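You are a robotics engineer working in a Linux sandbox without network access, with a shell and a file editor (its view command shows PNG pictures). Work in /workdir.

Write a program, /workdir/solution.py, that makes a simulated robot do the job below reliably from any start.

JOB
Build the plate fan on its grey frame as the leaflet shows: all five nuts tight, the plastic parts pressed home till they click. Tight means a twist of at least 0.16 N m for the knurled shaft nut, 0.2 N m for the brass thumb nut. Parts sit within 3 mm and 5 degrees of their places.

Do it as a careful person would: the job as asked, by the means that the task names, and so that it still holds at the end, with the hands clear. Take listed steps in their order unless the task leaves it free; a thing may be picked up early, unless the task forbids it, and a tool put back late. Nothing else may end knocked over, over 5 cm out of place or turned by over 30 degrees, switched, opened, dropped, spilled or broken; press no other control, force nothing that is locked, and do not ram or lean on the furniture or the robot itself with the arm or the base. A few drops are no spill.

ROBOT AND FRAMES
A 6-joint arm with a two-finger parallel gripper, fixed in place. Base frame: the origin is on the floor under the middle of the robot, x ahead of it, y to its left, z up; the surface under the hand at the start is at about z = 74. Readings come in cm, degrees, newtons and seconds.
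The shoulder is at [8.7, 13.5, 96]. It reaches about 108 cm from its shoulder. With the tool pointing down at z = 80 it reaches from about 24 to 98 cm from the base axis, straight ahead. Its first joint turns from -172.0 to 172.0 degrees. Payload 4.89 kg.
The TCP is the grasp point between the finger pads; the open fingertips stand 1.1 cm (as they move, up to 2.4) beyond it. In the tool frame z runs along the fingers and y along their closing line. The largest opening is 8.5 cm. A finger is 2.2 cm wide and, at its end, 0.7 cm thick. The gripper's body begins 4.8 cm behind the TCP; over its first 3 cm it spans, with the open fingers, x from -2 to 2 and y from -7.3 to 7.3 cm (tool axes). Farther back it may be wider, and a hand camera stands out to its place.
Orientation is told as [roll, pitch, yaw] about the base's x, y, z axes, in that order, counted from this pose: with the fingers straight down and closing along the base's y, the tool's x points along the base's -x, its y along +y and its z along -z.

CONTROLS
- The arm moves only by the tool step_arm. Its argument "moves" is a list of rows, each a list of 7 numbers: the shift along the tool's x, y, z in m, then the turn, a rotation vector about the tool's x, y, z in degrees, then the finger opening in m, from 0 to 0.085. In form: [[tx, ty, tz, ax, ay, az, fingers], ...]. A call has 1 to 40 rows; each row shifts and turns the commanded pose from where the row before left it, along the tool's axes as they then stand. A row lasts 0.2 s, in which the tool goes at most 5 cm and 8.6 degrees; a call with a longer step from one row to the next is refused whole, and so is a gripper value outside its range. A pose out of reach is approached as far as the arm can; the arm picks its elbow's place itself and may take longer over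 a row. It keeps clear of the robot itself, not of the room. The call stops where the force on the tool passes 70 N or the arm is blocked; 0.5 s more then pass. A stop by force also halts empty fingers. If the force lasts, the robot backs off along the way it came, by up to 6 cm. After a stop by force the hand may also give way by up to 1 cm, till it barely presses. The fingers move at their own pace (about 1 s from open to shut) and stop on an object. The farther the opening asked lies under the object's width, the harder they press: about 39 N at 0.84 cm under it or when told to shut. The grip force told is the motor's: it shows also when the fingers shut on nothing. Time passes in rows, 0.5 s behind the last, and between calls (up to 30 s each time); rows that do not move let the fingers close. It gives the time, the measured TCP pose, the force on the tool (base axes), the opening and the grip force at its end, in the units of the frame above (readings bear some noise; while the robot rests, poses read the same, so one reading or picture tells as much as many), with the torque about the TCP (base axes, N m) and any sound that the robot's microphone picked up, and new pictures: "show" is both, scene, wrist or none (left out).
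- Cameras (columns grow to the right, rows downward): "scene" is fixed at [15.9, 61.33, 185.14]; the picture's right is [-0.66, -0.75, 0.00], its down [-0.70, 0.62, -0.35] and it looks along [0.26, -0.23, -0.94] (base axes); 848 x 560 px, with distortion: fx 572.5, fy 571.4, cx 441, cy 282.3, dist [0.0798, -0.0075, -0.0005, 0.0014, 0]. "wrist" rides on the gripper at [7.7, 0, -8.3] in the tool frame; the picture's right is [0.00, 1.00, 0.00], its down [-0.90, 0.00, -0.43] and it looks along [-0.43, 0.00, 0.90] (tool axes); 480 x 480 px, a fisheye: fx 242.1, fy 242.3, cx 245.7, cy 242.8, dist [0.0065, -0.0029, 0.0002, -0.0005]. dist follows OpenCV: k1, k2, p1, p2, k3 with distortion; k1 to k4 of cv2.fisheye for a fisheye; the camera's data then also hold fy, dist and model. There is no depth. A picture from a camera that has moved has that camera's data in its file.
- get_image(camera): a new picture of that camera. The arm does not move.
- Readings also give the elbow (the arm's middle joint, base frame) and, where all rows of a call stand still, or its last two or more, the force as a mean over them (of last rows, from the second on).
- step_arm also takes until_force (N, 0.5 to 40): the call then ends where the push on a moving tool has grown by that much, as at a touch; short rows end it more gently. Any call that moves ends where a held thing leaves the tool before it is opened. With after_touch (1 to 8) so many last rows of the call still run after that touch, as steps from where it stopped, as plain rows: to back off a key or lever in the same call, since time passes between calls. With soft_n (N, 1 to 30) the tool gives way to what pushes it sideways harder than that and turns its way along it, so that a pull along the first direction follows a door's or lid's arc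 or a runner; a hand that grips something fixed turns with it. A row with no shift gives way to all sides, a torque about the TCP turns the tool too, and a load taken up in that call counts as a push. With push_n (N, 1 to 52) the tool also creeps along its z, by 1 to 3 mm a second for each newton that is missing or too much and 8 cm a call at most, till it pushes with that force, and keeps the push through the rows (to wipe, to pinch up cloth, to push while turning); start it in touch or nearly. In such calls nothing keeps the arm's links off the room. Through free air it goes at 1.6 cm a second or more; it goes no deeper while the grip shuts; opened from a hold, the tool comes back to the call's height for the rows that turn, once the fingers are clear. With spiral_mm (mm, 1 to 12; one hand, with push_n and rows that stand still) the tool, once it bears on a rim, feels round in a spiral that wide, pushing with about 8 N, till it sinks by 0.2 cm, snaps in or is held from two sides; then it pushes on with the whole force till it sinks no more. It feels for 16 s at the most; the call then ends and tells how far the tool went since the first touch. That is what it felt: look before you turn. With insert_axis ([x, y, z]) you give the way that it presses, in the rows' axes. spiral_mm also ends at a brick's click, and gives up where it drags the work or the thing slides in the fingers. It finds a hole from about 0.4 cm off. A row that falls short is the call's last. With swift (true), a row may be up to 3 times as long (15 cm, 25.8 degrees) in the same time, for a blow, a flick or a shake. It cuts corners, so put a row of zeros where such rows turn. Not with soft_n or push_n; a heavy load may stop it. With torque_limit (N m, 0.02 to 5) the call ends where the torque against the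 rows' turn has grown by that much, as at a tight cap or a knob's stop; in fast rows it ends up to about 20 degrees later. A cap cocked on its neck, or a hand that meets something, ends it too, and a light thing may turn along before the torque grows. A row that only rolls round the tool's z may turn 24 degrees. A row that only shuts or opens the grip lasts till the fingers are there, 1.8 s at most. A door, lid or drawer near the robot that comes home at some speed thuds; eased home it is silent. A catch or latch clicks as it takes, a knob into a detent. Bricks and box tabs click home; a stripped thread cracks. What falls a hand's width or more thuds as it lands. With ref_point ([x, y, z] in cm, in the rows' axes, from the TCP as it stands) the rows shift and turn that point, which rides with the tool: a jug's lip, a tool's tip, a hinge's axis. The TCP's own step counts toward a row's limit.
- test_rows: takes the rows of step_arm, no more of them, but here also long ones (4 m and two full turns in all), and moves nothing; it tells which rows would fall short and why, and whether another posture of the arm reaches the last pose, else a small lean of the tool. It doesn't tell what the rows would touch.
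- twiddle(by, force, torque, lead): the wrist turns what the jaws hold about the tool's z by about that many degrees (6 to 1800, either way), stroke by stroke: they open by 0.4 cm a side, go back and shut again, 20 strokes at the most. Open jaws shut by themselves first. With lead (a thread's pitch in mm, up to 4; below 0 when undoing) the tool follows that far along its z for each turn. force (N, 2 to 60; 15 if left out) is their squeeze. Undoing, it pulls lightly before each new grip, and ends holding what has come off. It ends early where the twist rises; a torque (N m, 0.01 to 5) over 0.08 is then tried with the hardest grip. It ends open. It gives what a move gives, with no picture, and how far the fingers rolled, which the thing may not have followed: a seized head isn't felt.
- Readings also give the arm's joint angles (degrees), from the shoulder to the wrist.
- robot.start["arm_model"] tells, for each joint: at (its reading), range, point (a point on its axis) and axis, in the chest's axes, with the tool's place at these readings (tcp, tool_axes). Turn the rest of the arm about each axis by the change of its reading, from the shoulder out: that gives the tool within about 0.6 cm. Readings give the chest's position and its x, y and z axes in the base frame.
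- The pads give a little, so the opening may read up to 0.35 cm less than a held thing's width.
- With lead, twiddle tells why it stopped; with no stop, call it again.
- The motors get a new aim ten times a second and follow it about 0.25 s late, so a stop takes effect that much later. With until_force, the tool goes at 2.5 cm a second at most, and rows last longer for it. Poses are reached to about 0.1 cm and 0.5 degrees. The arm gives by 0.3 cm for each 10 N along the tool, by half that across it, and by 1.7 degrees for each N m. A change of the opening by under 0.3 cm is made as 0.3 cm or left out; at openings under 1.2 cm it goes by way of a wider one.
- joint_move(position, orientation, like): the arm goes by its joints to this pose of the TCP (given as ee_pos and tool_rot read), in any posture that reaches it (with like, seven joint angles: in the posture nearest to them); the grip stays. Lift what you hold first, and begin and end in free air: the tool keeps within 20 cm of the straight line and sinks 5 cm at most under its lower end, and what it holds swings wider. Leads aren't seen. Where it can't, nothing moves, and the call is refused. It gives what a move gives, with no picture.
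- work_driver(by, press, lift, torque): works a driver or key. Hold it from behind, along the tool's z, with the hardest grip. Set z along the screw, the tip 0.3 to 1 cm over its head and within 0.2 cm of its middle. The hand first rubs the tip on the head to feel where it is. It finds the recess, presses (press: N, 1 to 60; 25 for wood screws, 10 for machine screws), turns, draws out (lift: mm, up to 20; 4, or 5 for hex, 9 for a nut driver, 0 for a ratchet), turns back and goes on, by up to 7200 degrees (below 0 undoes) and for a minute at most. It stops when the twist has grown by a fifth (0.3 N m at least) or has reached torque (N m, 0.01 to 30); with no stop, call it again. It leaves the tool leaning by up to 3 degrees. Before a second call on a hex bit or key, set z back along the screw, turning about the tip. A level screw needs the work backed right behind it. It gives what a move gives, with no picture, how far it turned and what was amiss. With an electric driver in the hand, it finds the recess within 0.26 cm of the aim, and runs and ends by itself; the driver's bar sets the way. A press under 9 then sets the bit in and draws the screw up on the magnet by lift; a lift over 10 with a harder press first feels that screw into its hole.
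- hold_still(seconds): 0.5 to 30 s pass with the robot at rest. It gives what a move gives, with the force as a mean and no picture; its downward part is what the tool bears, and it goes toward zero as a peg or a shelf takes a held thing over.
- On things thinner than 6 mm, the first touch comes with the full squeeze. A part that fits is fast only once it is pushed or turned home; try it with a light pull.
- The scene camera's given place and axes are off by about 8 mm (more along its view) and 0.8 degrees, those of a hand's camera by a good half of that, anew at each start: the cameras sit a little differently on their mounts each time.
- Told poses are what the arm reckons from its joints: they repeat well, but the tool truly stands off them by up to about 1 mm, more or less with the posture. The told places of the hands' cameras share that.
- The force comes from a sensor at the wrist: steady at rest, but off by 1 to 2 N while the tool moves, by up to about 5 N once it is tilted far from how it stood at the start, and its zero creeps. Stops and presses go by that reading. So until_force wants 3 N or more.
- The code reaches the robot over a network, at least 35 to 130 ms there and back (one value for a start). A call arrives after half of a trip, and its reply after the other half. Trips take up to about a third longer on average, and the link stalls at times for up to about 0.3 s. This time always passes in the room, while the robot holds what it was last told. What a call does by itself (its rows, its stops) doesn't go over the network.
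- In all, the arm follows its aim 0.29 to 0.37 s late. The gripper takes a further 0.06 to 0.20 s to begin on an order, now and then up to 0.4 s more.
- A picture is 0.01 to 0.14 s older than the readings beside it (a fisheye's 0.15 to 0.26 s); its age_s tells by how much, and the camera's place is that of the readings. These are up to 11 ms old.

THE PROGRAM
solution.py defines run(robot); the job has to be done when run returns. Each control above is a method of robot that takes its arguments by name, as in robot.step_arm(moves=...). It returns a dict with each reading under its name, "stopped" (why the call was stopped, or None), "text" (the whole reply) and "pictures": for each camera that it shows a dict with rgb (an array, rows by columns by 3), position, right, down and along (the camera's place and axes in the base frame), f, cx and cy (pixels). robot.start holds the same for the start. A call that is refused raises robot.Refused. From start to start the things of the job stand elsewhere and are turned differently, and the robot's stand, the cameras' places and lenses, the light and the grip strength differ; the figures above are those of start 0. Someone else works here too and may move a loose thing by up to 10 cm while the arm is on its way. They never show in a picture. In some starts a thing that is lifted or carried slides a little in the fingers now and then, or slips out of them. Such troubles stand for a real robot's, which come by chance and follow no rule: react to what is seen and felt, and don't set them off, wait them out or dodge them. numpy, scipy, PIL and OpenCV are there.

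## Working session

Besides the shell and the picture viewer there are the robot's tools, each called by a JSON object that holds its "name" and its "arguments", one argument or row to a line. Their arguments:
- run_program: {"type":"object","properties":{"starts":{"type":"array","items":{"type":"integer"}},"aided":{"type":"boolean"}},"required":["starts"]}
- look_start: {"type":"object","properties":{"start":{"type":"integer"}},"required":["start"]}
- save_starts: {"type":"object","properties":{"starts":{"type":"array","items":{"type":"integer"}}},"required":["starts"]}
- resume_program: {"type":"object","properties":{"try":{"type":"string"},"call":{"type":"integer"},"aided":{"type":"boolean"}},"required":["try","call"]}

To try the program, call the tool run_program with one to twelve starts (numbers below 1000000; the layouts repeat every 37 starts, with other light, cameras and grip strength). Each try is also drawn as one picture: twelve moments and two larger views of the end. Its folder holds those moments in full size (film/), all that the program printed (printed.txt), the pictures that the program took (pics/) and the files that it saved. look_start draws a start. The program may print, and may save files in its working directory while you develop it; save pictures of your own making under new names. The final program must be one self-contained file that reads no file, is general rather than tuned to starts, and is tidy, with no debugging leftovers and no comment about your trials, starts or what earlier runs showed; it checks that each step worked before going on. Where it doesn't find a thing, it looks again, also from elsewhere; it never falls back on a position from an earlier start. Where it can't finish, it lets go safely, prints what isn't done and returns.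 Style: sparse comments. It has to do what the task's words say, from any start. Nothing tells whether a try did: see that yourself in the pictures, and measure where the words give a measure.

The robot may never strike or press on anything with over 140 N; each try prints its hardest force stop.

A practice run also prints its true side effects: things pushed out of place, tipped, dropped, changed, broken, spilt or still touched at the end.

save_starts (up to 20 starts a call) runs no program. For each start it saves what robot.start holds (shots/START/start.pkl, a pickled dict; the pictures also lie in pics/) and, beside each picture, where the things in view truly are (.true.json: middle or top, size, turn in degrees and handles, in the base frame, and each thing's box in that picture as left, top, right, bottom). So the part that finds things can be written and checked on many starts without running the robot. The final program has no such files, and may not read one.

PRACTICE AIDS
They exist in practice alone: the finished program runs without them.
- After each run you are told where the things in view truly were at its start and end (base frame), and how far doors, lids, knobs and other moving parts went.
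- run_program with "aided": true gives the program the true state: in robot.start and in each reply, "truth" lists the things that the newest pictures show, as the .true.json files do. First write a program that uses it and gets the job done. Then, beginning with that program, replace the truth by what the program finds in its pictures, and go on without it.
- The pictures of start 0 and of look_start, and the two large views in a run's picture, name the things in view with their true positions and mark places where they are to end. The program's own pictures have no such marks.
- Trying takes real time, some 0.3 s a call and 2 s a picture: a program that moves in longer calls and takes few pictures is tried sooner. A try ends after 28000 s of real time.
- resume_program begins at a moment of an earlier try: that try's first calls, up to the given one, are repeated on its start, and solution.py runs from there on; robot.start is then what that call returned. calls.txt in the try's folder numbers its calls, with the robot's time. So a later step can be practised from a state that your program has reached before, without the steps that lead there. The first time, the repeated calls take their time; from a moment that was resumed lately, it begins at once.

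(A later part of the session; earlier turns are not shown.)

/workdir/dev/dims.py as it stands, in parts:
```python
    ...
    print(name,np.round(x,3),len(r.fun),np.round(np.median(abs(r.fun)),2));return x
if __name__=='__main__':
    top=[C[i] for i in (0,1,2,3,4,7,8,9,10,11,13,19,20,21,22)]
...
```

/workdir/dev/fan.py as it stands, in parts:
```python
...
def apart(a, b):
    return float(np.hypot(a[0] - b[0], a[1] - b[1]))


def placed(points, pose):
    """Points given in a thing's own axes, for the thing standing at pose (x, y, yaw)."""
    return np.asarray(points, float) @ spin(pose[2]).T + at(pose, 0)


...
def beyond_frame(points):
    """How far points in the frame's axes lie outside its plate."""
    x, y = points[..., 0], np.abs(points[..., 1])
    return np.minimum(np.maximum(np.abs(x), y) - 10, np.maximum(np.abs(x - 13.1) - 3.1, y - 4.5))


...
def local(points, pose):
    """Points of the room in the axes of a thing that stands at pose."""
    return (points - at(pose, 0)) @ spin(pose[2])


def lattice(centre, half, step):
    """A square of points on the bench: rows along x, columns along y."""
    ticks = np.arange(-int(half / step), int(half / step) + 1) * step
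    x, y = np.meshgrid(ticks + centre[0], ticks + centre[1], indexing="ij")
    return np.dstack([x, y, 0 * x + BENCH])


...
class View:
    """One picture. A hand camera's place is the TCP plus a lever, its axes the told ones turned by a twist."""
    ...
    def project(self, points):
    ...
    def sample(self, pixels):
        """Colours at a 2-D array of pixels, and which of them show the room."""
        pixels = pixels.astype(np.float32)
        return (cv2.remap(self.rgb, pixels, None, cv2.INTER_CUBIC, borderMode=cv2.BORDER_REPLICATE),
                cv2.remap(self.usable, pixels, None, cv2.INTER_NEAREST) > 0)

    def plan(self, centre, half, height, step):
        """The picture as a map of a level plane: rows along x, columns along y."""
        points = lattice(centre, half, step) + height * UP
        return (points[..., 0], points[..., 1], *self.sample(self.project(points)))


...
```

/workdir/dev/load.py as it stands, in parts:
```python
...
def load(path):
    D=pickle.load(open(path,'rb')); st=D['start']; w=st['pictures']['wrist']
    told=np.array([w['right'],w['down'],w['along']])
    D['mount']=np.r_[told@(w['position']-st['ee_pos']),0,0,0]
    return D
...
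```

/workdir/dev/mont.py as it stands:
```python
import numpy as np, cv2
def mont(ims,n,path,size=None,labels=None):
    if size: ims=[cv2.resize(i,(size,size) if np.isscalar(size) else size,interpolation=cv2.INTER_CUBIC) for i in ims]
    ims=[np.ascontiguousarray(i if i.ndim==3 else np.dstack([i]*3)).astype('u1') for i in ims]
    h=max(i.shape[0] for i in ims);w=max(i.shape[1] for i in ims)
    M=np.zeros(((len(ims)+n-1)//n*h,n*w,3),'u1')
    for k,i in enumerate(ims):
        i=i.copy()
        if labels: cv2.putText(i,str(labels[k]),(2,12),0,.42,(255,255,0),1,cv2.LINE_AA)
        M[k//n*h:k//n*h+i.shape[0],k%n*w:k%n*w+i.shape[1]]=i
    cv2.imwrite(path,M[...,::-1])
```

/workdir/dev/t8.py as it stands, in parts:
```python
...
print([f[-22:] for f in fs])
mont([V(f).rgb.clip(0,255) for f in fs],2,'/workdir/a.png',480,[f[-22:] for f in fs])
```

{"name": "run_program", "arguments": {
  "starts": [148,149,150,151,152,153,154,155,156,157,158,159],
  "aided": true
}}

```text
start 148: the program ran to its end; ended at 446 s after 255 calls; force stops 0; side effects: none; picture: runs/023_start148/film.png
truly, at the start (base frame, cm): plate fan frame middle [52.4, 38.9, 79.5], turned -90.0 degrees; small stator middle [67.8, 27.6, 75.2], turned 156.0 degrees; sealed bearing middle [32.4, 67.3, 74.5], turned 96.0 degrees; sealed bearing middle [35.0, 18.6, 74.5], turned -179.0 degrees; brass spacer middle [41.5, 57.7, 74.6], turned 90.0 degrees; small rotor middle [40.8, 3.7, 76.9], turned -118.0 degrees; guard sleeve middle [35.6, 57.8, 75.8], turned 22.0 degrees; guard sleeve middle [34.1, 44.0, 75.8], turned 156.0 degrees; guard sleeve middle [31.2, 48.3, 75.8], turned 102.0 degrees; guard sleeve middle [39.3, 64.8, 75.8], turned 145.0 degrees; small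 wire guard middle [59.5, 66.3, 76.5], turned -1.0 degrees; knurled shaft nut middle [35.9, 23.8, 74.8], turned 87.0 degrees; blue impeller middle [57.3, 14.1, 75.6], turned -88.0 degrees; white nose cap middle [65.0, -6.7, 75.0], turned 142.0 degrees; terminal block middle [38.1, 10.9, 75.1], turned -179.0 degrees; small capacitor middle [34.3, 30.1, 75.3], turned 166.0 degrees
truly, at the end (base frame, cm): plate fan frame middle [52.3, 38.9, 79.5], turned -90.0 degrees; small stator middle [50.1, 37.4, 76.6], turned -106.0 degrees; sealed bearing middle [48.1, 69.0, 74.5], turned -47.0 degrees; sealed bearing middle [49.8, 47.0, 74.5], turned 142.0 degrees; brass spacer middle [46.9, 45.0, 74.6], turned 65.0 degrees; small rotor middle [44.6, 28.6, 76.8], turned -13.0 degrees; guard sleeve middle [35.6, 57.8, 75.8], turned 22.0 degrees; guard sleeve middle [34.1, 44.0, 75.8], turned 156.0 degrees; guard sleeve middle [31.2, 48.3, 75.8], turned 102.0 degrees; guard sleeve middle [39.3, 64.8, 75.8], turned 145.0 degrees; small wire guard middle [59.5, 66.3, 76.5], turned -1.0 degrees; knurled shaft nut middle [41.2, 31.8, 74.8], turned 71.0 degrees; blue impeller middle [56.2, 26.5, 76.7], turned -98.0 degrees; white nose cap middle [65.0, -6.7, 75.0], turned 142.0 degrees; terminal block middle [38.1, 10.9, 75.1], turned -179.0 degrees; small capacitor middle [34.3, 30.1, 75.3], turned 166.0 degrees
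real 507s

start 149: the program ran to its end; ended at 457 s after 253 calls; force stops 0; side effects: none; picture: runs/023_start149/film.png
truly, at the start (base frame, cm): plate fan frame middle [59.8, 32.8, 79.5], turned -86.0 degrees; small stator middle [42.5, 0.9, 75.2], turned 82.0 degrees; sealed bearing middle [66.8, 51.8, 74.5], turned -115.0 degrees; sealed bearing middle [53.3, 52.8, 74.5], turned -11.0 degrees; brass spacer middle [43.3, 41.0, 74.6], turned -36.0 degrees; small rotor middle [46.2, 9.3, 76.9], turned -102.0 degrees; guard sleeve middle [51.4, 85.7, 75.8], turned -142.0 degrees; guard sleeve middle [40.7, 27.3, 75.8], turned 30.0 degrees; guard sleeve middle [38.1, 52.1, 75.8], turned -90.0 degrees; guard sleeve middle [57.8, 79.1, 75.8], turned -20.0 degrees; small wire guard middle [75.0, 68.4, 76.5], turned 117.0 degrees; knurled shaft nut middle [43.3, 34.5, 74.8], turned -121.0 degrees; blue impeller middle [62.0, 8.4, 75.6], turned -74.0 degrees; white nose cap middle [72.9, -14.2, 75.0], turned 121.0 degrees; terminal block middle [43.3, 17.5, 75.1], turned -131.0 degrees; small capacitor middle [43.3, 52.6, 75.3], turned 151.0 degrees
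truly, at the end (base frame, cm): plate fan frame middle [59.8, 32.8, 79.5], turned -86.0 degrees; small stator middle [59.6, 35.9, 75.8], turned -154.0 degrees; sealed bearing middle [64.5, 48.1, 74.5], turned -90.0 degrees; sealed bearing middle [57.6, 40.1, 74.9], turned -53.0 degrees; brass spacer middle [56.2, 37.9, 74.9], turned -113.0 degrees; small rotor middle [56.7, 32.3, 79.4], turned -37.0 degrees; guard sleeve middle [51.4, 85.7, 75.8], turned -142.0 degrees; guard sleeve middle [40.7, 27.3, 75.8], turned 30.0 degrees; guard sleeve middle [38.1, 52.1, 75.8], turned -90.0 degrees; guard sleeve middle [57.8, 79.1, 75.8], turned -20.0 degrees; small wire guard middle [75.0, 68.4, 76.5], turned 117.0 degrees; knurled shaft nut middle [46.1, 34.9, 74.7], turned -29.0 degrees; blue impeller middle [59.8, 25.8, 80.1], turned -59.0 degrees; white nose cap middle [72.9, -14.2, 75.0], turned 121.0 degrees; terminal block middle [43.3, 17.5, 75.1], turned -131.0 degrees; small capacitor middle [43.3, 52.6, 75.3], turned 151.0 degrees
real 516s

start 150: the program ran to its end; ended at 3093 s after 1610 calls; force stops 0; side effects: pf frame is still touched; picture: runs/023_start150/film.png
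truly, at the start (base frame, cm): plate fan frame middle [55.3, 31.4, 79.5], turned -89.0 degrees; small stator middle [40.9, 5.6, 75.2], turned 173.0 degrees; sealed bearing middle [30.1, 58.4, 74.5], turned -120.0 degrees; sealed bearing middle [37.8, 47.4, 74.5], turned -75.0 degrees; brass spacer middle [28.9, 13.5, 74.6], turned -32.0 degrees; small rotor middle [59.6, -9.6, 76.9], turned -43.0 degrees; guard sleeve middle [35.2, 34.5, 75.8], turned 177.0 degrees; guard sleeve middle [37.2, 62.0, 75.8], turned 51.0 degrees; guard sleeve middle [31.1, 35.1, 75.8], turned 31.0 degrees; guard sleeve middle [36.4, 56.5, 75.8], turned -168.0 degrees; small wire guard middle [59.9, 58.3, 76.5], turned 68.0 degrees; knurled shaft nut middle [36.9, 15.4, 74.8], turned -28.0 degrees; blue impeller middle [57.1, 7.1, 75.6], turned -92.0 degrees; white nose cap middle [48.5, -8.1, 75.0], turned 151.0 degrees; terminal block middle [37.8, 24.9, 75.1], turned 105.0 degrees; small capacitor middle [30.4, 51.2, 75.3], turned -105.0 degrees
truly, at the end (base frame, cm): plate fan frame middle [55.2, 31.4, 79.5], turned -89.0 degrees; small stator middle [55.2, 34.5, 75.8], turned -147.0 degrees; sealed bearing middle [55.2, 34.5, 77.7], turned 100.0 degrees; sealed bearing middle [51.4, 37.9, 74.5], turned -168.0 degrees; brass spacer middle [55.2, 34.6, 78.8], turned 34.0 degrees; small rotor middle [56.6, 30.6, 80.0], turned 5.0 degrees; guard sleeve middle [35.2, 34.5, 75.8], turned 177.0 degrees; guard sleeve middle [37.2, 62.0, 75.8], turned 51.0 degrees; guard sleeve middle [31.1, 35.1, 75.8], turned 31.0 degrees; guard sleeve middle [36.4, 56.5, 75.8], turned -168.0 degrees; small wire guard middle [59.9, 58.3, 76.5], turned 68.0 degrees; knurled shaft nut middle [56.5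, 28.2, 75.1], turned -33.0 degrees; blue impeller middle [57.1, 7.1, 75.6], turned -92.0 degrees; white nose cap middle [48.5, -8.1, 75.0], turned 151.0 degrees; terminal block middle [37.8, 24.9, 75.1], turned 105.0 degrees; small capacitor middle [30.4, 51.2, 75.3], turned -105.0 degrees
real 2774s

start 151: the program ran to its end; ended at 2291 s after 726 calls; force stops 0; side effects: pf nut on the floor; picture: runs/023_start151/film.png
truly, at the start (base frame, cm): plate fan frame middle [55.9, 37.2, 79.5], turned -96.0 degrees; small stator middle [38.9, 3.0, 75.2], turned 79.0 degrees; sealed bearing middle [34.0, 66.1, 74.5], turned 139.0 degrees; sealed bearing middle [75.4, 49.4, 74.5], turned 102.0 degrees; brass spacer middle [44.2, 74.9, 74.6], turned -54.0 degrees; small rotor middle [39.8, 15.4, 76.9], turned -72.0 degrees; guard sleeve middle [33.8, 37.7, 75.8], turned 45.0 degrees; guard sleeve middle [50.2, 80.4, 75.8], turned 106.0 degrees; guard sleeve middle [48.3, 55.2, 75.8], turned 61.0 degrees; guard sleeve middle [46.5, 70.8, 75.8], turned -176.0 degrees; small wire guard middle [64.7, 68.1, 76.5], turned -76.0 degrees; knurled shaft nut middle [37.7, 31.7, 74.8], turned -53.0 degrees; blue impeller middle [60.5, 14.4, 75.6], turned -90.0 degrees; white nose cap middle [71.6, -6.9, 75.0], turned -169.0 degrees; terminal block middle [65.5, -0.2, 75.1], turned -120.0 degrees; small capacitor middle [40.7, 42.4, 75.3], turned 115.0 degrees
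truly, at the end (base frame, cm): plate fan frame middle [55.9, 37.2, 79.5], turned -96.0 degrees; small stator middle [56.2, 40.3, 75.8], turned -147.0 degrees; sealed bearing middle [56.1, 40.3, 77.7], turned -17.0 degrees; sealed bearing middle [56.2, 40.3, 79.9], turned 110.0 degrees; brass spacer middle [56.2, 40.3, 78.8], turned 171.0 degrees; small rotor middle [53.2, 37.0, 79.7], turned -50.0 degrees; guard sleeve middle [33.8, 37.7, 75.8], turned 45.0 degrees; guard sleeve middle [50.2, 80.4, 75.8], turned 106.0 degrees; guard sleeve middle [48.3, 55.2, 75.8], turned 61.0 degrees; guard sleeve middle [46.5, 70.8, 75.8], turned -176.0 degrees; small wire guard middle [64.7, 68.1, 76.5], turned -76.0 degrees; knurled shaft nut middle [17.8, 28.1, 1.1], turned -75.0 degrees; blue impeller middle [60.5, 14.4, 75.6], turned -90.0 degrees; white nose cap middle [71.6, -6.9, 75.0], turned -169.0 degrees; terminal block middle [65.5, -0.2, 75.1], turned -120.0 degrees; small capacitor middle [38.2, 45.9, 75.3], turned 164.0 degrees
real 2361s

start 152: the program ran to its end; ended at 2380 s after 1054 calls; force stops 0; side effects: pf frame is still touched; picture: runs/023_start152/film.png
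truly, at the start (base frame, cm): plate fan frame middle [60.4, 44.3, 79.5], turned 90.0 degrees; small stator middle [36.4, 9.0, 75.2], turned -45.0 degrees; sealed bearing middle [32.6, 82.6, 74.5], turned -88.0 degrees; sealed bearing middle [44.5, 29.1, 74.5], turned 132.0 degrees; brass spacer middle [47.4, 17.7, 74.6], turned 2.0 degrees; small rotor middle [52.7, -0.3, 76.9], turned -172.0 degrees; guard sleeve middle [33.0, 69.9, 75.8], turned -97.0 degrees; guard sleeve middle [35.0, 86.9, 75.8], turned -159.0 degrees; guard sleeve middle [42.8, 52.0, 75.8], turned -52.0 degrees; guard sleeve middle [40.1, 64.9, 75.8], turned 19.0 degrees; small wire guard middle [56.6, 72.1, 76.5], turned 89.0 degrees; knurled shaft nut middle [29.9, 57.9, 74.8], turned -110.0 degrees; blue impeller middle [57.9, 20.9, 75.6], turned -93.0 degrees; white nose cap middle [41.3, -4.0, 75.0], turned 135.0 degrees; terminal block middle [34.4, 19.6, 75.1], turned -161.0 degrees; small capacitor middle [41.8, 37.8, 75.3], turned 120.0 degrees
truly, at the end (base frame, cm): plate fan frame middle [60.4, 44.3, 79.5], turned 90.0 degrees; sealed bearing middle [60.4, 41.2, 79.9], turned 112.0 degrees; small rotor middle [60.4, 41.2, 77.8], turned -152.0 degrees; guard sleeve middle [33.0, 69.9, 75.8], turned -97.0 degrees; guard sleeve middle [35.0, 86.9, 75.8], turned -159.0 degrees; guard sleeve middle [42.8, 52.0, 75.8], turned -52.0 degrees; guard sleeve middle [40.1, 64.9, 75.8], turned 19.0 degrees; small wire guard middle [56.6, 72.1, 76.5], turned 89.0 degrees; knurled shaft nut middle [54.6, 44.2, 75.0], turned 165.0 degrees; blue impeller middle [61.2, 35.1, 81.7], turned -130.0 degrees; terminal block middle [34.4, 19.6, 75.1], turned -161.0 degrees; small capacitor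 middle [41.8, 37.8, 75.3], turned 120.0 degrees; terminal cover middle [66.4, 4.1, 75.9], turned -93.0 degrees; brass thumb nut middle [39.0, 27.2, 74.8], turned 75.0 degrees; brass thumb nut middle [37.2, 31.8, 74.8], turned 18.0 degrees; brass thumb nut middle [35.6, 64.7, 74.8], turned -146.0 degrees
real 2225s

start 153: the program ran to its end; ended at 1891 s after 838 calls; force stops 0; side effects: none; picture: runs/023_start153/film.png
truly, at the start (base frame, cm): plate fan frame middle [51.8, 38.6, 79.5], turned -91.0 degrees; small stator middle [52.4, 1.0, 75.2], turned -178.0 degrees; sealed bearing middle [46.1, 60.9, 74.5], turned -114.0 degrees; sealed bearing middle [36.0, 42.4, 74.5], turned -117.0 degrees; brass spacer middle [29.3, 31.0, 74.6], turned 140.0 degrees; small rotor middle [40.9, 11.4, 76.9], turned -45.0 degrees; guard sleeve middle [33.1, 37.5, 75.8], turned -142.0 degrees; guard sleeve middle [38.9, 50.7, 75.8], turned -39.0 degrees; guard sleeve middle [31.0, 72.8, 75.8], turned -86.0 degrees; guard sleeve middle [35.4, 72.3, 75.8], turned -52.0 degrees; small wire guard middle [56.5, 77.8, 76.5], turned 79.0 degrees; knurled shaft nut middle [30.5, 24.8, 74.8], turned 16.0 degrees; blue impeller middle [54.3, 15.6, 75.6], turned -91.0 degrees; white nose cap middle [35.7, -2.1, 75.0], turned 62.0 degrees; terminal block middle [28.9, 43.1, 75.1], turned 72.0 degrees; small capacitor middle [53.8, 57.7, 75.3], turned -124.0 degrees
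truly, at the end (base frame, cm): plate fan frame middle [51.8, 38.6, 79.5], turned -91.0 degrees; sealed bearing middle [51.8, 41.7, 79.9], turned -157.0 degrees; small rotor middle [51.8, 41.7, 77.8], turned -46.0 degrees; guard sleeve middle [33.1, 37.5, 75.8], turned -142.0 degrees; guard sleeve middle [38.9, 50.7, 75.8], turned -39.0 degrees; guard sleeve middle [31.0, 72.8, 75.8], turned -86.0 degrees; guard sleeve middle [35.4, 72.3, 75.8], turned -52.0 degrees; small wire guard middle [56.5, 77.8, 76.5], turned 79.0 degrees; knurled shaft nut middle [51.8, 41.7, 81.2], turned -141.0 degrees; blue impeller middle [53.7, 25.0, 76.6], turned -113.0 degrees; white nose cap middle [35.7, -2.1, 75.0], turned 62.0 degrees; terminal block middle [28.9, 43.1, 75.1], turned 72.0 degrees; small capacitor middle [53.8, 57.7, 75.3], turned -124.0 degrees; terminal cover middle [64.4, -7.7, 75.9], turned -90.0 degrees; brass thumb nut middle [38.2, 33.7, 74.8], turned -8.0 degrees; brass thumb nut middle [31.4, 79.0, 74.8], turned -144.0 degrees
real 1694s

start 154: the program ran to its end; ended at 1239 s after 547 calls; force stops 0; side effects: none; picture: runs/023_start154/film.png
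truly, at the start (base frame, cm): plate fan frame middle [62.0, -21.6, 79.5], turned -142.0 degrees; small stator middle [37.7, -22.0, 75.2], turned 56.0 degrees; sealed bearing middle [66.5, 2.9, 74.5], turned 96.0 degrees; sealed bearing middle [40.8, -15.0, 74.5], turned -150.0 degrees; brass spacer middle [61.1, -0.2, 74.6], turned 180.0 degrees; small rotor middle [26.8, -41.6, 76.9], turned 118.0 degrees; guard sleeve middle [58.9, 4.0, 75.8], turned 175.0 degrees; guard sleeve middle [69.8, -3.9, 75.8], turned 18.0 degrees; guard sleeve middle [73.1, 1.5, 75.8], turned 1.0 degrees; guard sleeve middle [65.4, 9.5, 75.8], turned 142.0 degrees; small wire guard middle [92.3, 1.0, 76.5], turned -30.0 degrees; knurled shaft nut middle [39.2, -34.1, 74.8], turned -90.0 degrees; blue impeller middle [47.3, -46.0, 75.6], turned -165.0 degrees; white nose cap middle [27.1, -55.6, 75.0], turned 67.0 degrees; terminal block middle [32.9, -26.7, 75.1], turned 167.0 degrees; small capacitor middle [53.5, -9.3, 75.3], turned 37.0 degrees
truly, at the end (base frame, cm): plate fan frame middle [62.0, -21.6, 79.5], turned -142.0 degrees; small rotor middle [64.5, -19.6, 77.8], turned 178.0 degrees; guard sleeve middle [58.6, -20.4, 78.7], turned 101.0 degrees; guard sleeve middle [63.4, -25.8, 79.7], turned -54.0 degrees; guard sleeve middle [66.8, -3.3, 74.8], turned 27.0 degrees; guard sleeve middle [61.8, -4.7, 74.8], turned -28.0 degrees; small wire guard middle [66.9, -18.1, 82.2], turned -51.0 degrees; knurled shaft nut middle [64.4, -19.7, 81.2], turned -71.0 degrees; blue impeller middle [64.3, -19.7, 79.1], turned -158.0 degrees; white nose cap middle [56.0, -26.8, 76.5], turned -176.0 degrees; terminal block middle [55.1, -23.1, 76.1], turned 42.0 degrees; small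 capacitor middle [55.3, -9.4, 75.0], turned -18.0 degrees; terminal cover middle [49.8, -39.7, 75.9], turned 105.0 degrees; brass thumb nut middle [76.9, -6.4, 74.8], turned 160.0 degrees; brass thumb nut middle [77.2, -30.2, 74.8], turned -135.0 degrees; brass thumb nut middle [79.8, 15.6, 74.8], turned 56.0 degrees
real 1114s

start 155: the program ran to its end; ended at 1303 s after 609 calls; force stops 0; side effects: none; picture: runs/023_start155/film.png
truly, at the start (base frame, cm): plate fan frame middle [50.9, 56.7, 79.5], turned -45.0 degrees; small stator middle [62.7, 30.0, 75.2], turned 39.0 degrees; sealed bearing middle [20.1, 64.3, 74.5], turned -2.0 degrees; sealed bearing middle [33.1, 53.1, 74.5], turned -143.0 degrees; brass spacer middle [55.8, 71.8, 74.6], turned -176.0 degrees; small rotor middle [67.4, 16.9, 76.9], turned -79.0 degrees; guard sleeve middle [41.5, 76.7, 75.8], turned 104.0 degrees; guard sleeve middle [23.7, 54.0, 75.8], turned -33.0 degrees; guard sleeve middle [34.1, 45.7, 75.8], turned 123.0 degrees; guard sleeve middle [20.4, 77.5, 75.8], turned -108.0 degrees; small wire guard middle [30.9, 89.9, 76.5], turned -31.0 degrees; knurled shaft nut middle [27.3, 51.2, 74.8], turned 84.0 degrees; blue impeller middle [75.1, 43.0, 75.6], turned -37.0 degrees; white nose cap middle [52.2, 34.7, 75.0], turned -129.0 degrees; terminal block middle [45.0, 39.9, 75.1], turned 45.0 degrees; small capacitor middle [12.8, 79.7, 75.3], turned -130.0 degrees
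truly, at the end (base frame, cm): plate fan frame middle [50.9, 56.7, 79.5], turned -45.0 degrees; small rotor middle [48.7, 58.9, 77.8], turned -34.0 degrees; guard sleeve middle [46.6, 65.4, 79.7], turned 152.0 degrees; guard sleeve middle [48.1, 35.5, 74.8], turned -160.0 degrees; guard sleeve middle [39.0, 43.6, 74.8], turned 126.0 degrees; guard sleeve middle [13.3, 88.1, 74.8], turned -33.0 degrees; small wire guard middle [49.0, 58.6, 84.3], turned 47.0 degrees; blue impeller middle [48.8, 58.8, 79.1], turned -22.0 degrees; white nose cap middle [59.1, 37.4, 75.0], turned 65.0 degrees; terminal block middle [69.2, 54.4, 75.1], turned -171.0 degrees; small capacitor middle [53.7, 56.0, 79.2], turned -25.0 degrees; terminal cover middle [65.2, 48.3, 76.2], turned 131.0 degrees; brass thumb nut middle [16.7, 68.8, 74.8], turned 95.0 degrees; brass thumb nut middle [22.4, 59.0, 74.8], turned -77.0 degrees; brass thumb nut middle [35.2, 72.7, 74.8], turned -153.0 degrees; brass thumb nut middle [10.5, 87.3, 74.8], turned 114.0 degrees
real 1160s

start 156: the program ran to its end; ended at 1368 s after 630 calls; force stops 0; side effects: none; picture: runs/023_start156/film.png
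truly, at the start (base frame, cm): plate fan frame middle [61.4, 32.3, 79.5], turned -1.0 degrees; small stator middle [55.3, -12.4, 75.2], turned -128.0 degrees; sealed bearing middle [52.1, 10.9, 74.5], turned -19.0 degrees; sealed bearing middle [42.2, 16.4, 74.5], turned -126.0 degrees; brass spacer middle [50.5, 61.5, 74.6], turned 84.0 degrees; small rotor middle [51.5, 4.0, 76.9], turned -90.0 degrees; guard sleeve middle [72.6, 45.8, 75.8], turned 44.0 degrees; guard sleeve middle [70.5, 73.8, 75.8], turned 34.0 degrees; guard sleeve middle [48.4, 67.6, 75.8], turned 102.0 degrees; guard sleeve middle [41.9, 59.1, 75.8], turned -113.0 degrees; small wire guard middle [63.5, 60.0, 76.5], turned -90.0 degrees; knurled shaft nut middle [49.9, 17.2, 74.8], turned 15.0 degrees; blue impeller middle [69.4, 9.2, 75.6], turned -86.0 degrees; white nose cap middle [43.1, 4.9, 75.0], turned -166.0 degrees; terminal block middle [48.7, 47.6, 75.1], turned -155.0 degrees; small capacitor middle [44.5, 40.7, 75.3], turned 86.0 degrees
truly, at the end (base frame, cm): plate fan frame middle [61.4, 32.3, 79.5], turned -2.0 degrees; small rotor middle [58.3, 32.4, 77.8], turned -124.0 degrees; guard sleeve middle [82.6, 55.3, 74.8], turned -47.0 degrees; guard sleeve middle [35.3, 38.8, 74.8], turned 122.0 degrees; guard sleeve middle [45.9, 30.4, 74.8], turned 76.0 degrees; guard sleeve middle [79.3, 16.1, 74.8], turned 31.0 degrees; small wire guard middle [59.9, 47.5, 79.4], turned -83.0 degrees; blue impeller middle [58.3, 32.3, 79.1], turned -87.0 degrees; white nose cap middle [58.3, 32.4, 81.7], turned 3.0 degrees; terminal block middle [47.6, 44.8, 74.9], turned -143.0 degrees; small capacitor middle [64.0, 14.5, 75.0], turned 165.0 degrees; terminal cover middle [70.7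, 22.5, 76.7], turned 147.0 degrees; brass thumb nut middle [43.8, 73.4, 74.8], turned -177.0 degrees; brass thumb nut middle [37.4, 44.6, 74.8], turned 21.0 degrees; brass thumb nut middle [48.8, 74.0, 74.8], turned 6.0 degrees; brass thumb nut middle [51.1, 53.2, 74.8], turned -119.0 degrees
real 1149s

start 157: the program ran to its end; ended at 1411 s after 674 calls; force stops 0; side effects: none; picture: runs/023_start157/film.png
truly, at the start (base frame, cm): plate fan frame middle [71.3, 53.0, 79.5], turned -91.0 degrees; small stator middle [48.1, 28.4, 75.2], turned 127.0 degrees; sealed bearing middle [55.3, 51.8, 74.5], turned -12.0 degrees; sealed bearing middle [43.7, 78.2, 74.5], turned -130.0 degrees; brass spacer middle [55.3, 32.1, 74.6], turned -162.0 degrees; small rotor middle [56.8, 24.4, 76.9], turned -93.0 degrees; guard sleeve middle [47.6, 50.6, 75.8], turned -88.0 degrees; guard sleeve middle [58.1, 66.0, 75.8], turned 73.0 degrees; guard sleeve middle [49.5, 78.5, 75.8], turned 135.0 degrees; guard sleeve middle [54.8, 62.5, 75.8], turned 169.0 degrees; small wire guard middle [68.6, 79.0, 76.5], turned -87.0 degrees; knurled shaft nut middle [46.2, 18.0, 74.8], turned 127.0 degrees; blue impeller middle [70.9, 29.8, 75.6], turned -92.0 degrees; white nose cap middle [56.5, 11.4, 75.0], turned 144.0 degrees; terminal block middle [64.2, 19.3, 75.1], turned 27.0 degrees; small capacitor middle [47.3, 84.5, 75.3], turned -54.0 degrees
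truly, at the end (base frame, cm): plate fan frame middle [71.3, 53.0, 79.5], turned -91.0 degrees; small rotor middle [71.4, 56.1, 77.8], turned -144.0 degrees; guard sleeve middle [58.1, 63.7, 74.8], turned -175.0 degrees; guard sleeve middle [48.1, 46.8, 74.8], turned 28.0 degrees; guard sleeve middle [62.2, 49.7, 75.2], turned 116.0 degrees; guard sleeve middle [52.2, 66.3, 74.8], turned 48.0 degrees; small wire guard middle [73.4, 51.6, 83.1], turned -3.0 degrees; blue impeller middle [71.3, 56.0, 79.1], turned -103.0 degrees; white nose cap middle [71.4, 56.1, 81.8], turned 143.0 degrees; terminal block middle [69.3, 43.2, 76.0], turned 89.0 degrees; small capacitor middle [72.9, 43.1, 76.2], turned 89.0 degrees; terminal cover middle [65.6, 24.2, 75.9], turned 9.0 degrees; brass thumb nut middle [44.7, 64.3, 74.8], turned 15.0 degrees; brass thumb nut middle [49.0, 57.3, 74.8], turned -165.0 degrees; brass thumb nut middle [51.8, 71.0, 74.8], turned 34.0 degrees; brass thumb nut middle [55.9, 84.1, 74.8], turned 170.0 degrees
real 1182s

start 158: the program ran to its end; ended at 2707 s after 1173 calls; force stops 0; side effects: none; picture: runs/023_start158/film.png
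truly, at the start (base frame, cm): plate fan frame middle [51.5, 37.4, 79.5], turned 2.0 degrees; small stator middle [47.8, 17.2, 75.2], turned 174.0 degrees; sealed bearing middle [46.3, 55.3, 74.5], turned -134.0 degrees; sealed bearing middle [37.5, 60.8, 74.5], turned 69.0 degrees; brass spacer middle [37.7, 73.8, 74.6], turned 55.0 degrees; small rotor middle [39.0, -5.2, 76.9], turned -169.0 degrees; guard sleeve middle [45.9, 83.7, 75.8], turned -74.0 degrees; guard sleeve middle [51.4, 76.4, 75.8], turned -15.0 degrees; guard sleeve middle [44.6, 65.4, 75.8], turned 146.0 degrees; guard sleeve middle [34.5, 87.0, 75.8], turned 153.0 degrees; small wire guard middle [67.1, 66.1, 76.5], turned 32.0 degrees; knurled shaft nut middle [58.9, 19.8, 74.8], turned -11.0 degrees; blue impeller middle [60.5, 9.4, 75.6], turned -90.0 degrees; white nose cap middle [48.9, -9.2, 75.0], turned 69.0 degrees; terminal block middle [59.5, -8.0, 75.1], turned -89.0 degrees; small capacitor middle [51.1, 62.9, 75.3], turned -32.0 degrees
truly, at the end (base frame, cm): plate fan frame middle [51.5, 37.4, 79.5], turned 2.0 degrees; small rotor middle [48.4, 37.4, 77.8], turned -137.0 degrees; guard sleeve middle [40.6, 29.2, 81.4], turned -15.0 degrees; guard sleeve middle [56.6, 29.5, 81.4], turned -63.0 degrees; guard sleeve middle [56.2, 45.5, 81.4], turned 98.0 degrees; guard sleeve middle [40.2, 45.1, 81.4], turned -169.0 degrees; small wire guard middle [54.8, 24.8, 80.8], turned 101.0 degrees; blue impeller middle [48.4, 37.3, 79.1], turned -88.0 degrees; white nose cap middle [48.4, 37.4, 81.7], turned 61.0 degrees; terminal cover middle [61.4, 37.7, 76.4], turned -178.0 degrees; brass thumb nut middle [34.9, 49.9, 74.8], turned 26.0 degrees; brass thumb nut middle [48.0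, 71.0, 74.8], turned -94.0 degrees; brass thumb nut middle [34.6, 30.1, 74.8], turned 126.0 degrees; brass thumb nut middle [39.1, 67.5, 74.8], turned 124.0 degrees; plate fan leaflet middle [82.9, 26.6, 87.3], turned -84.0 degrees
real 2155s

start 159: the program crashed; ended at 1425 s after 605 calls; force stops 0; side effects: none; picture: runs/023_start159/film.png
truly, at the start (base frame, cm): plate fan frame middle [51.0, 48.9, 79.5], turned -90.0 degrees; small stator middle [31.6, 48.6, 75.2], turned 158.0 degrees; sealed bearing middle [31.5, 59.8, 74.5], turned -162.0 degrees; sealed bearing middle [35.1, 12.5, 74.5], turned 105.0 degrees; brass spacer middle [64.6, 43.3, 74.6], turned 19.0 degrees; small rotor middle [43.0, 19.3, 76.9], turned -95.0 degrees; guard sleeve middle [41.5, 71.6, 75.8], turned -60.0 degrees; guard sleeve middle [33.8, 54.6, 75.8], turned 12.0 degrees; guard sleeve middle [29.6, 79.7, 75.8], turned -156.0 degrees; guard sleeve middle [41.0, 66.6, 75.8], turned -161.0 degrees; small wire guard middle [58.5, 75.3, 76.5], turned 84.0 degrees; knurled shaft nut middle [29.7, 67.9, 74.8], turned 0.0 degrees; blue impeller middle [62.7, 24.6, 75.6], turned -81.0 degrees; white nose cap middle [35.1, 20.7, 75.0], turned -90.0 degrees; terminal block middle [28.6, 20.0, 75.1], turned 105.0 degrees; small capacitor middle [35.7, 70.9, 75.3], turned 0.0 degrees
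truly, at the end (base frame, cm): plate fan frame middle [51.0, 48.9, 79.5], turned -90.0 degrees; small rotor middle [51.1, 52.0, 77.8], turned -105.0 degrees; guard sleeve middle [59.1, 44.0, 81.4], turned -110.0 degrees; guard sleeve middle [43.1, 44.0, 81.4], turned -37.0 degrees; guard sleeve middle [59.1, 60.0, 81.4], turned 64.0 degrees; guard sleeve middle [43.0, 60.0, 81.4], turned -21.0 degrees; small wire guard middle [51.0, 52.0, 82.5], turned 180.0 degrees; blue impeller middle [51.1, 51.9, 79.1], turned -91.0 degrees; white nose cap middle [51.1, 52.0, 81.7], turned 121.0 degrees; terminal cover middle [51.0, 39.0, 76.4], turned -90.0 degrees; brass thumb nut middle [47.2, 91.6, 74.8], turned 40.0 degrees; brass thumb nut middle [40.3, 89.2, 74.8], turned -111.0 degrees; brass thumb nut middle [39.8, 82.8, 74.8], turned -114.0 degrees; brass thumb nut middle [33.0, 96.6, 74.8], turned -77.0 degrees; plate fan leaflet middle [81.8, 58.9, 87.3], turned -89.0 degrees
Traceback (most recent call last):
  File "solution.py", line 5, in run
    tracer.run(robot,body=x_in.body,pics=False)
    ~~~~~~~~~~^^^^^^^^^^^^^^^^^^^^^^^^^^^^^^^^^
  File "/workdir/dev/tracer.py", line 64, in run
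    if body: body(J(spy),say)
             ~~~~^^^^^^^^^^^^
  File "/workdir/dev/x_in.py", line 32, in body
    before=views(job,''); used=[]; k=0
  File "/workdir/dev/x_in.py", line 11, in views
    job.measure_frame(SHAFT); out=[]
    ~~~~~~~~~~~~~~~~~^^^^^^^
  File "/workdir/dev/fan.py", line 879, in measure_frame
    raise Failed("the frame could not be measured")
fan.Failed: the frame could not be measured
```

```bash
cd /workdir/dev; cat > t11.py <<'EOF'
from load import *
import sys
def VV(d):
    a=types.SimpleNamespace(pos=d['ee'],rot=d['rot'],gap=d['gap']); v=View(d['cam'],a,d['mount']); v.d=d; return v
KEY={'guard':'wire guard','thumb nut':'thumb'}
def drops():
    for f in sorted(glob.glob('/workdir/runs/023*/drop*.pkl')):
        D=pickle.load(open(f,'rb')); key=KEY.get(D['name'],D['name']); fr=D['after'][0]['frame']
        old=[q['centre'] for d in D['before'] for q in d['truth'] or [] if key in q['name']]
        new=[q for d in D['after'] for q in d['truth'] or [] if key in q['name'] and min([np.linalg.norm(np.subtract(q['centre'],o)) for o in old] or [9])>1]
        D['q']=new[0] if new else None; D['id']=f[-13:-10]+'_'+f[-5]; D['fr']=fr
        yield D
if __name__=='__main__':
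    ims=[];lab=[]
    for D in drops():
        q=D['q']; fr=D['fr']; p=local(np.array(q['centre']),fr) if q else None
        inside=q is not None and beyond_frame(p)<2.5
        print(D['id'],D['stage'],D['name'],'at',local(D['at'],fr)[:2].round(0),'->',None if q is None else (p.round(1).tolist(),q['tilt']),'IN' if inside else '')
        if inside:
            v=min(map(VV,D['after']),key=lambda v:apart(v.pos,q['centre'])); x,y,rgb,s=v.plan(q['centre'],10,q['centre'][2]-74,0.09); ims.append(rgb.clip(0,255)); lab.append(D['id']+' '+D['name'])
    mont(ims,6,'/workdir/a.png',222,lab)
EOF
python3 t11.py
```

```text
148_1 0 stator at [4. 4.] -> ([4.4, -2.2, 2.6], 90) IN
148_2 0 bearing at [-9. -7.] -> ([-27.1, -4.0, 0.5], 180) 
148_3 0 spacer at [-3. -2.] -> ([-3.2, -4.9, 0.6], 180) IN
148_4 0 bearing at [-0. -0.] -> ([-5.0, -2.5, 0.5], 180) IN
148_5 0 shaft nut at [ 11. -10.] -> ([10.7, -9.6, 0.8], 0) IN
148_6 0 rotor at [ 6. -2.] -> ([13.6, -6.2, 2.8], 108) IN
148_7 0 impeller at [17.  3.] -> ([15.5, 3.8, 2.7], 11) IN
149_1 1 bearing at [-11.   6.] -> ([-12.0, 5.7, 0.5], 0) IN
149_2 1 spacer at [0. 0.] -> ([-2.4, -3.0, 1.0], 154) IN
149_3 1 bearing at [-3. -1.] -> ([-4.5, -1.8, 0.9], 16) IN
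149_4 1 shaft nut at [  0. -10.] -> ([-0.0, -13.6, 0.7], 180) 
149_5 1 rotor at [-0. -0.] -> ([3.2, -3.2, 5.5], 113) IN
149_6 1 impeller at [3. 0.] -> ([10.0, -0.5, 6.1], 38) IN
150_1 3 bearing at [-2. -2.] -> ([-3.5, -3.7, 0.5], 180) IN
150_2 3 shaft nut at [ 0. -0.] -> ([6.3, 1.1, 1.1], 42) IN
150_3 3 rotor at [3. 0.] -> ([3.8, 1.5, 6.1], 67) IN
151_1 4 rotor at [-0.  0.] -> ([3.5, -2.7, 5.7], 59) IN
151_2 4 shaft nut at [ 4. -7.] -> ([15.9, -37.0, -72.9], 42) 
152_1 5 shaft nut at [4. 7.] -> ([2.3, 23.5, 0.7], 180) 
152_2 5 impeller at [-10.   1.] -> ([-14.9, -0.6, 3.7], 20) 
152_3 5 shaft nut at [-0.  0.] -> ([3.1, 5.8, 1.0], 27) IN
152_4 5 impeller at [-4. -0.] -> ([-5.6, 0.1, 7.7], 14) IN
153_1 6 impeller at [6. 1.] -> ([16.8, 2.2, 2.6], 13) IN
154_1 7 nose cap at [6. 1.] -> ([7.5, 0.9, 6.6], 9) IN
154_2 7 terminal block at [14. -3.] -> ([9.5, -3.0, 2.1], 74) IN
154_3 7 capacitor at [  4. -12.] -> ([0.9, -13.7, 1.0], 90) 
154_4 7 cover at [13. -0.] -> None 
154_5 7 sleeve at [ 3. -0.] -> ([5.0, -3.0, 4.7], 114) IN
154_6 7 sleeve at [8. 8.] -> ([4.6, 4.3, 5.7], 109) IN
154_7 7 sleeve at [-10.  -8.] -> ([-11.9, -11.4, 0.8], 90) IN
154_8 7 sleeve at [ 8. -8.] -> ([-7.1, -13.4, 0.8], 90) 
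155_1 7 nose cap at [0. 0.] -> ([20.5, -4.2, 1.0], 180) 
155_2 7 terminal block at [13. -2.] -> ([17.7, 11.4, 1.1], 180) 
155_3 7 capacitor at [10.  1.] -> ([5.6, 1.6, 5.3], 109) IN
155_4 7 cover at [17. -0.] -> ([19.3, 4.3, 2.2], 4) 
155_5 7 sleeve at [  3. -11.] -> ([16.3, -16.9, 0.8], 90) 
155_6 7 sleeve at [-5. -0.] -> ([-6.0, 3.1, 5.7], 62) IN
155_7 7 sleeve at [ 4. -3.] -> ([4.1, -17.6, 0.8], 90) 
155_8 7 sleeve at [-11.  -8.] -> ([-45.5, -4.6, 0.8], 90) 
156_1 8 terminal block at [-5. 11.] -> ([-11.0, 12.0, 0.9], 90) IN
156_2 8 capacitor at [  3. -12.] -> ([6.2, -17.8, 1.0], 90) 
156_3 8 sleeve at [11. 11.] -> ([23.7, 23.5, 0.8], 90) 
156_4 8 sleeve at [-8. -5.] -> ([-12.3, -2.4, 0.8], 90) IN
156_5 8 sleeve at [ 5. -4.] -> ([21.5, -15.7, 0.8], 90) 
156_6 8 sleeve at [-9. 14.] -> ([-23.2, 5.8, 0.8], 89) 
156_7 8 cover at [15. -7.] -> ([12.7, -9.6, 2.7], 90) 
156_8 8 guard at [ 2. 14.] -> ([1.2, 15.1, 5.4], 21) 
157_1 10 cover at [13. -0.] -> ([32.0, -5.1, 1.9], 180) 
157_2 10 sleeve at [  6. -12.] -> ([5.1, -9.7, 1.2], 89) IN
157_3 10 sleeve at [ 2. -2.] -> ([-9.8, -19.3, 0.8], 90) 
157_4 10 sleeve at [  1. -12.] -> ([-7.4, -13.2, 0.8], 90) 
157_5 10 sleeve at [ 5. -9.] -> ([9.7, -23.0, 0.8], 90) 
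157_6 10 guard at [3. 0.] -> ([4.5, 2.2, 9.1], 9) IN
158_1 15 guard at [  4. -14.] -> ([6.0, -11.8, 7.1], 37) IN
```

View /workdir/a.png

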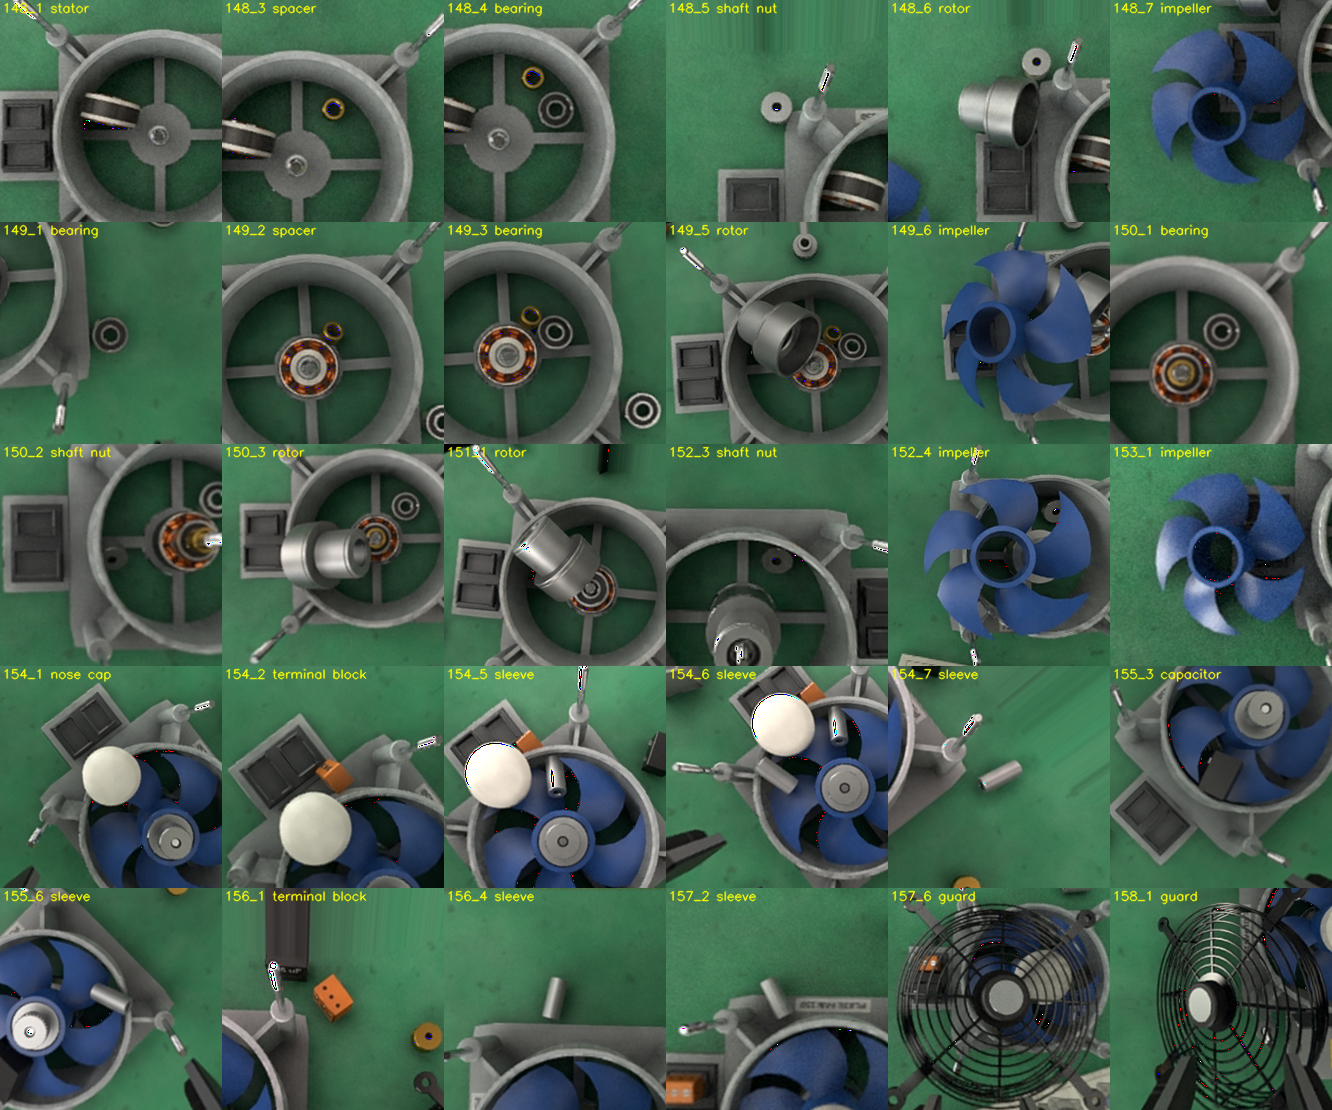

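```bash
cd /workdir/dev; cat > t12.py <<'EOF'
from t11 import *
STEP=0.12
def change(old,new,kind):
    flat=lattice((2,0),26,STEP)-BENCH*UP
    a,sa=old.sample(old.project(placed(flat,old.d['frame']))); b,sb=new.sample(new.project(placed(flat,new.d['frame'])))
    a,b=(cv2.GaussianBlur(np.maximum(q,0),(0,0),1) for q in (a,b))
    d=np.linalg.norm(np.sqrt(a+10)-np.sqrt(b+10),axis=2)
    return b,d*sa*sb
ims=[];lab=[]
for D in drops():
    if D['id'] in sys.argv[1:]:
        for o,n in zip(D['before'],D['after']):
            b,d=change(VV(o),VV(n),None); ims.append(np.dstack([d*60]*3).clip(0,255)[40:-40,40:-40]); lab.append(D['id'])
mont(ims,5,'/workdir/a.png',270,lab)
EOF
python3 t12.py 148_4 150_2 151_1 155_3 157_2
```

```text
(no output)
```

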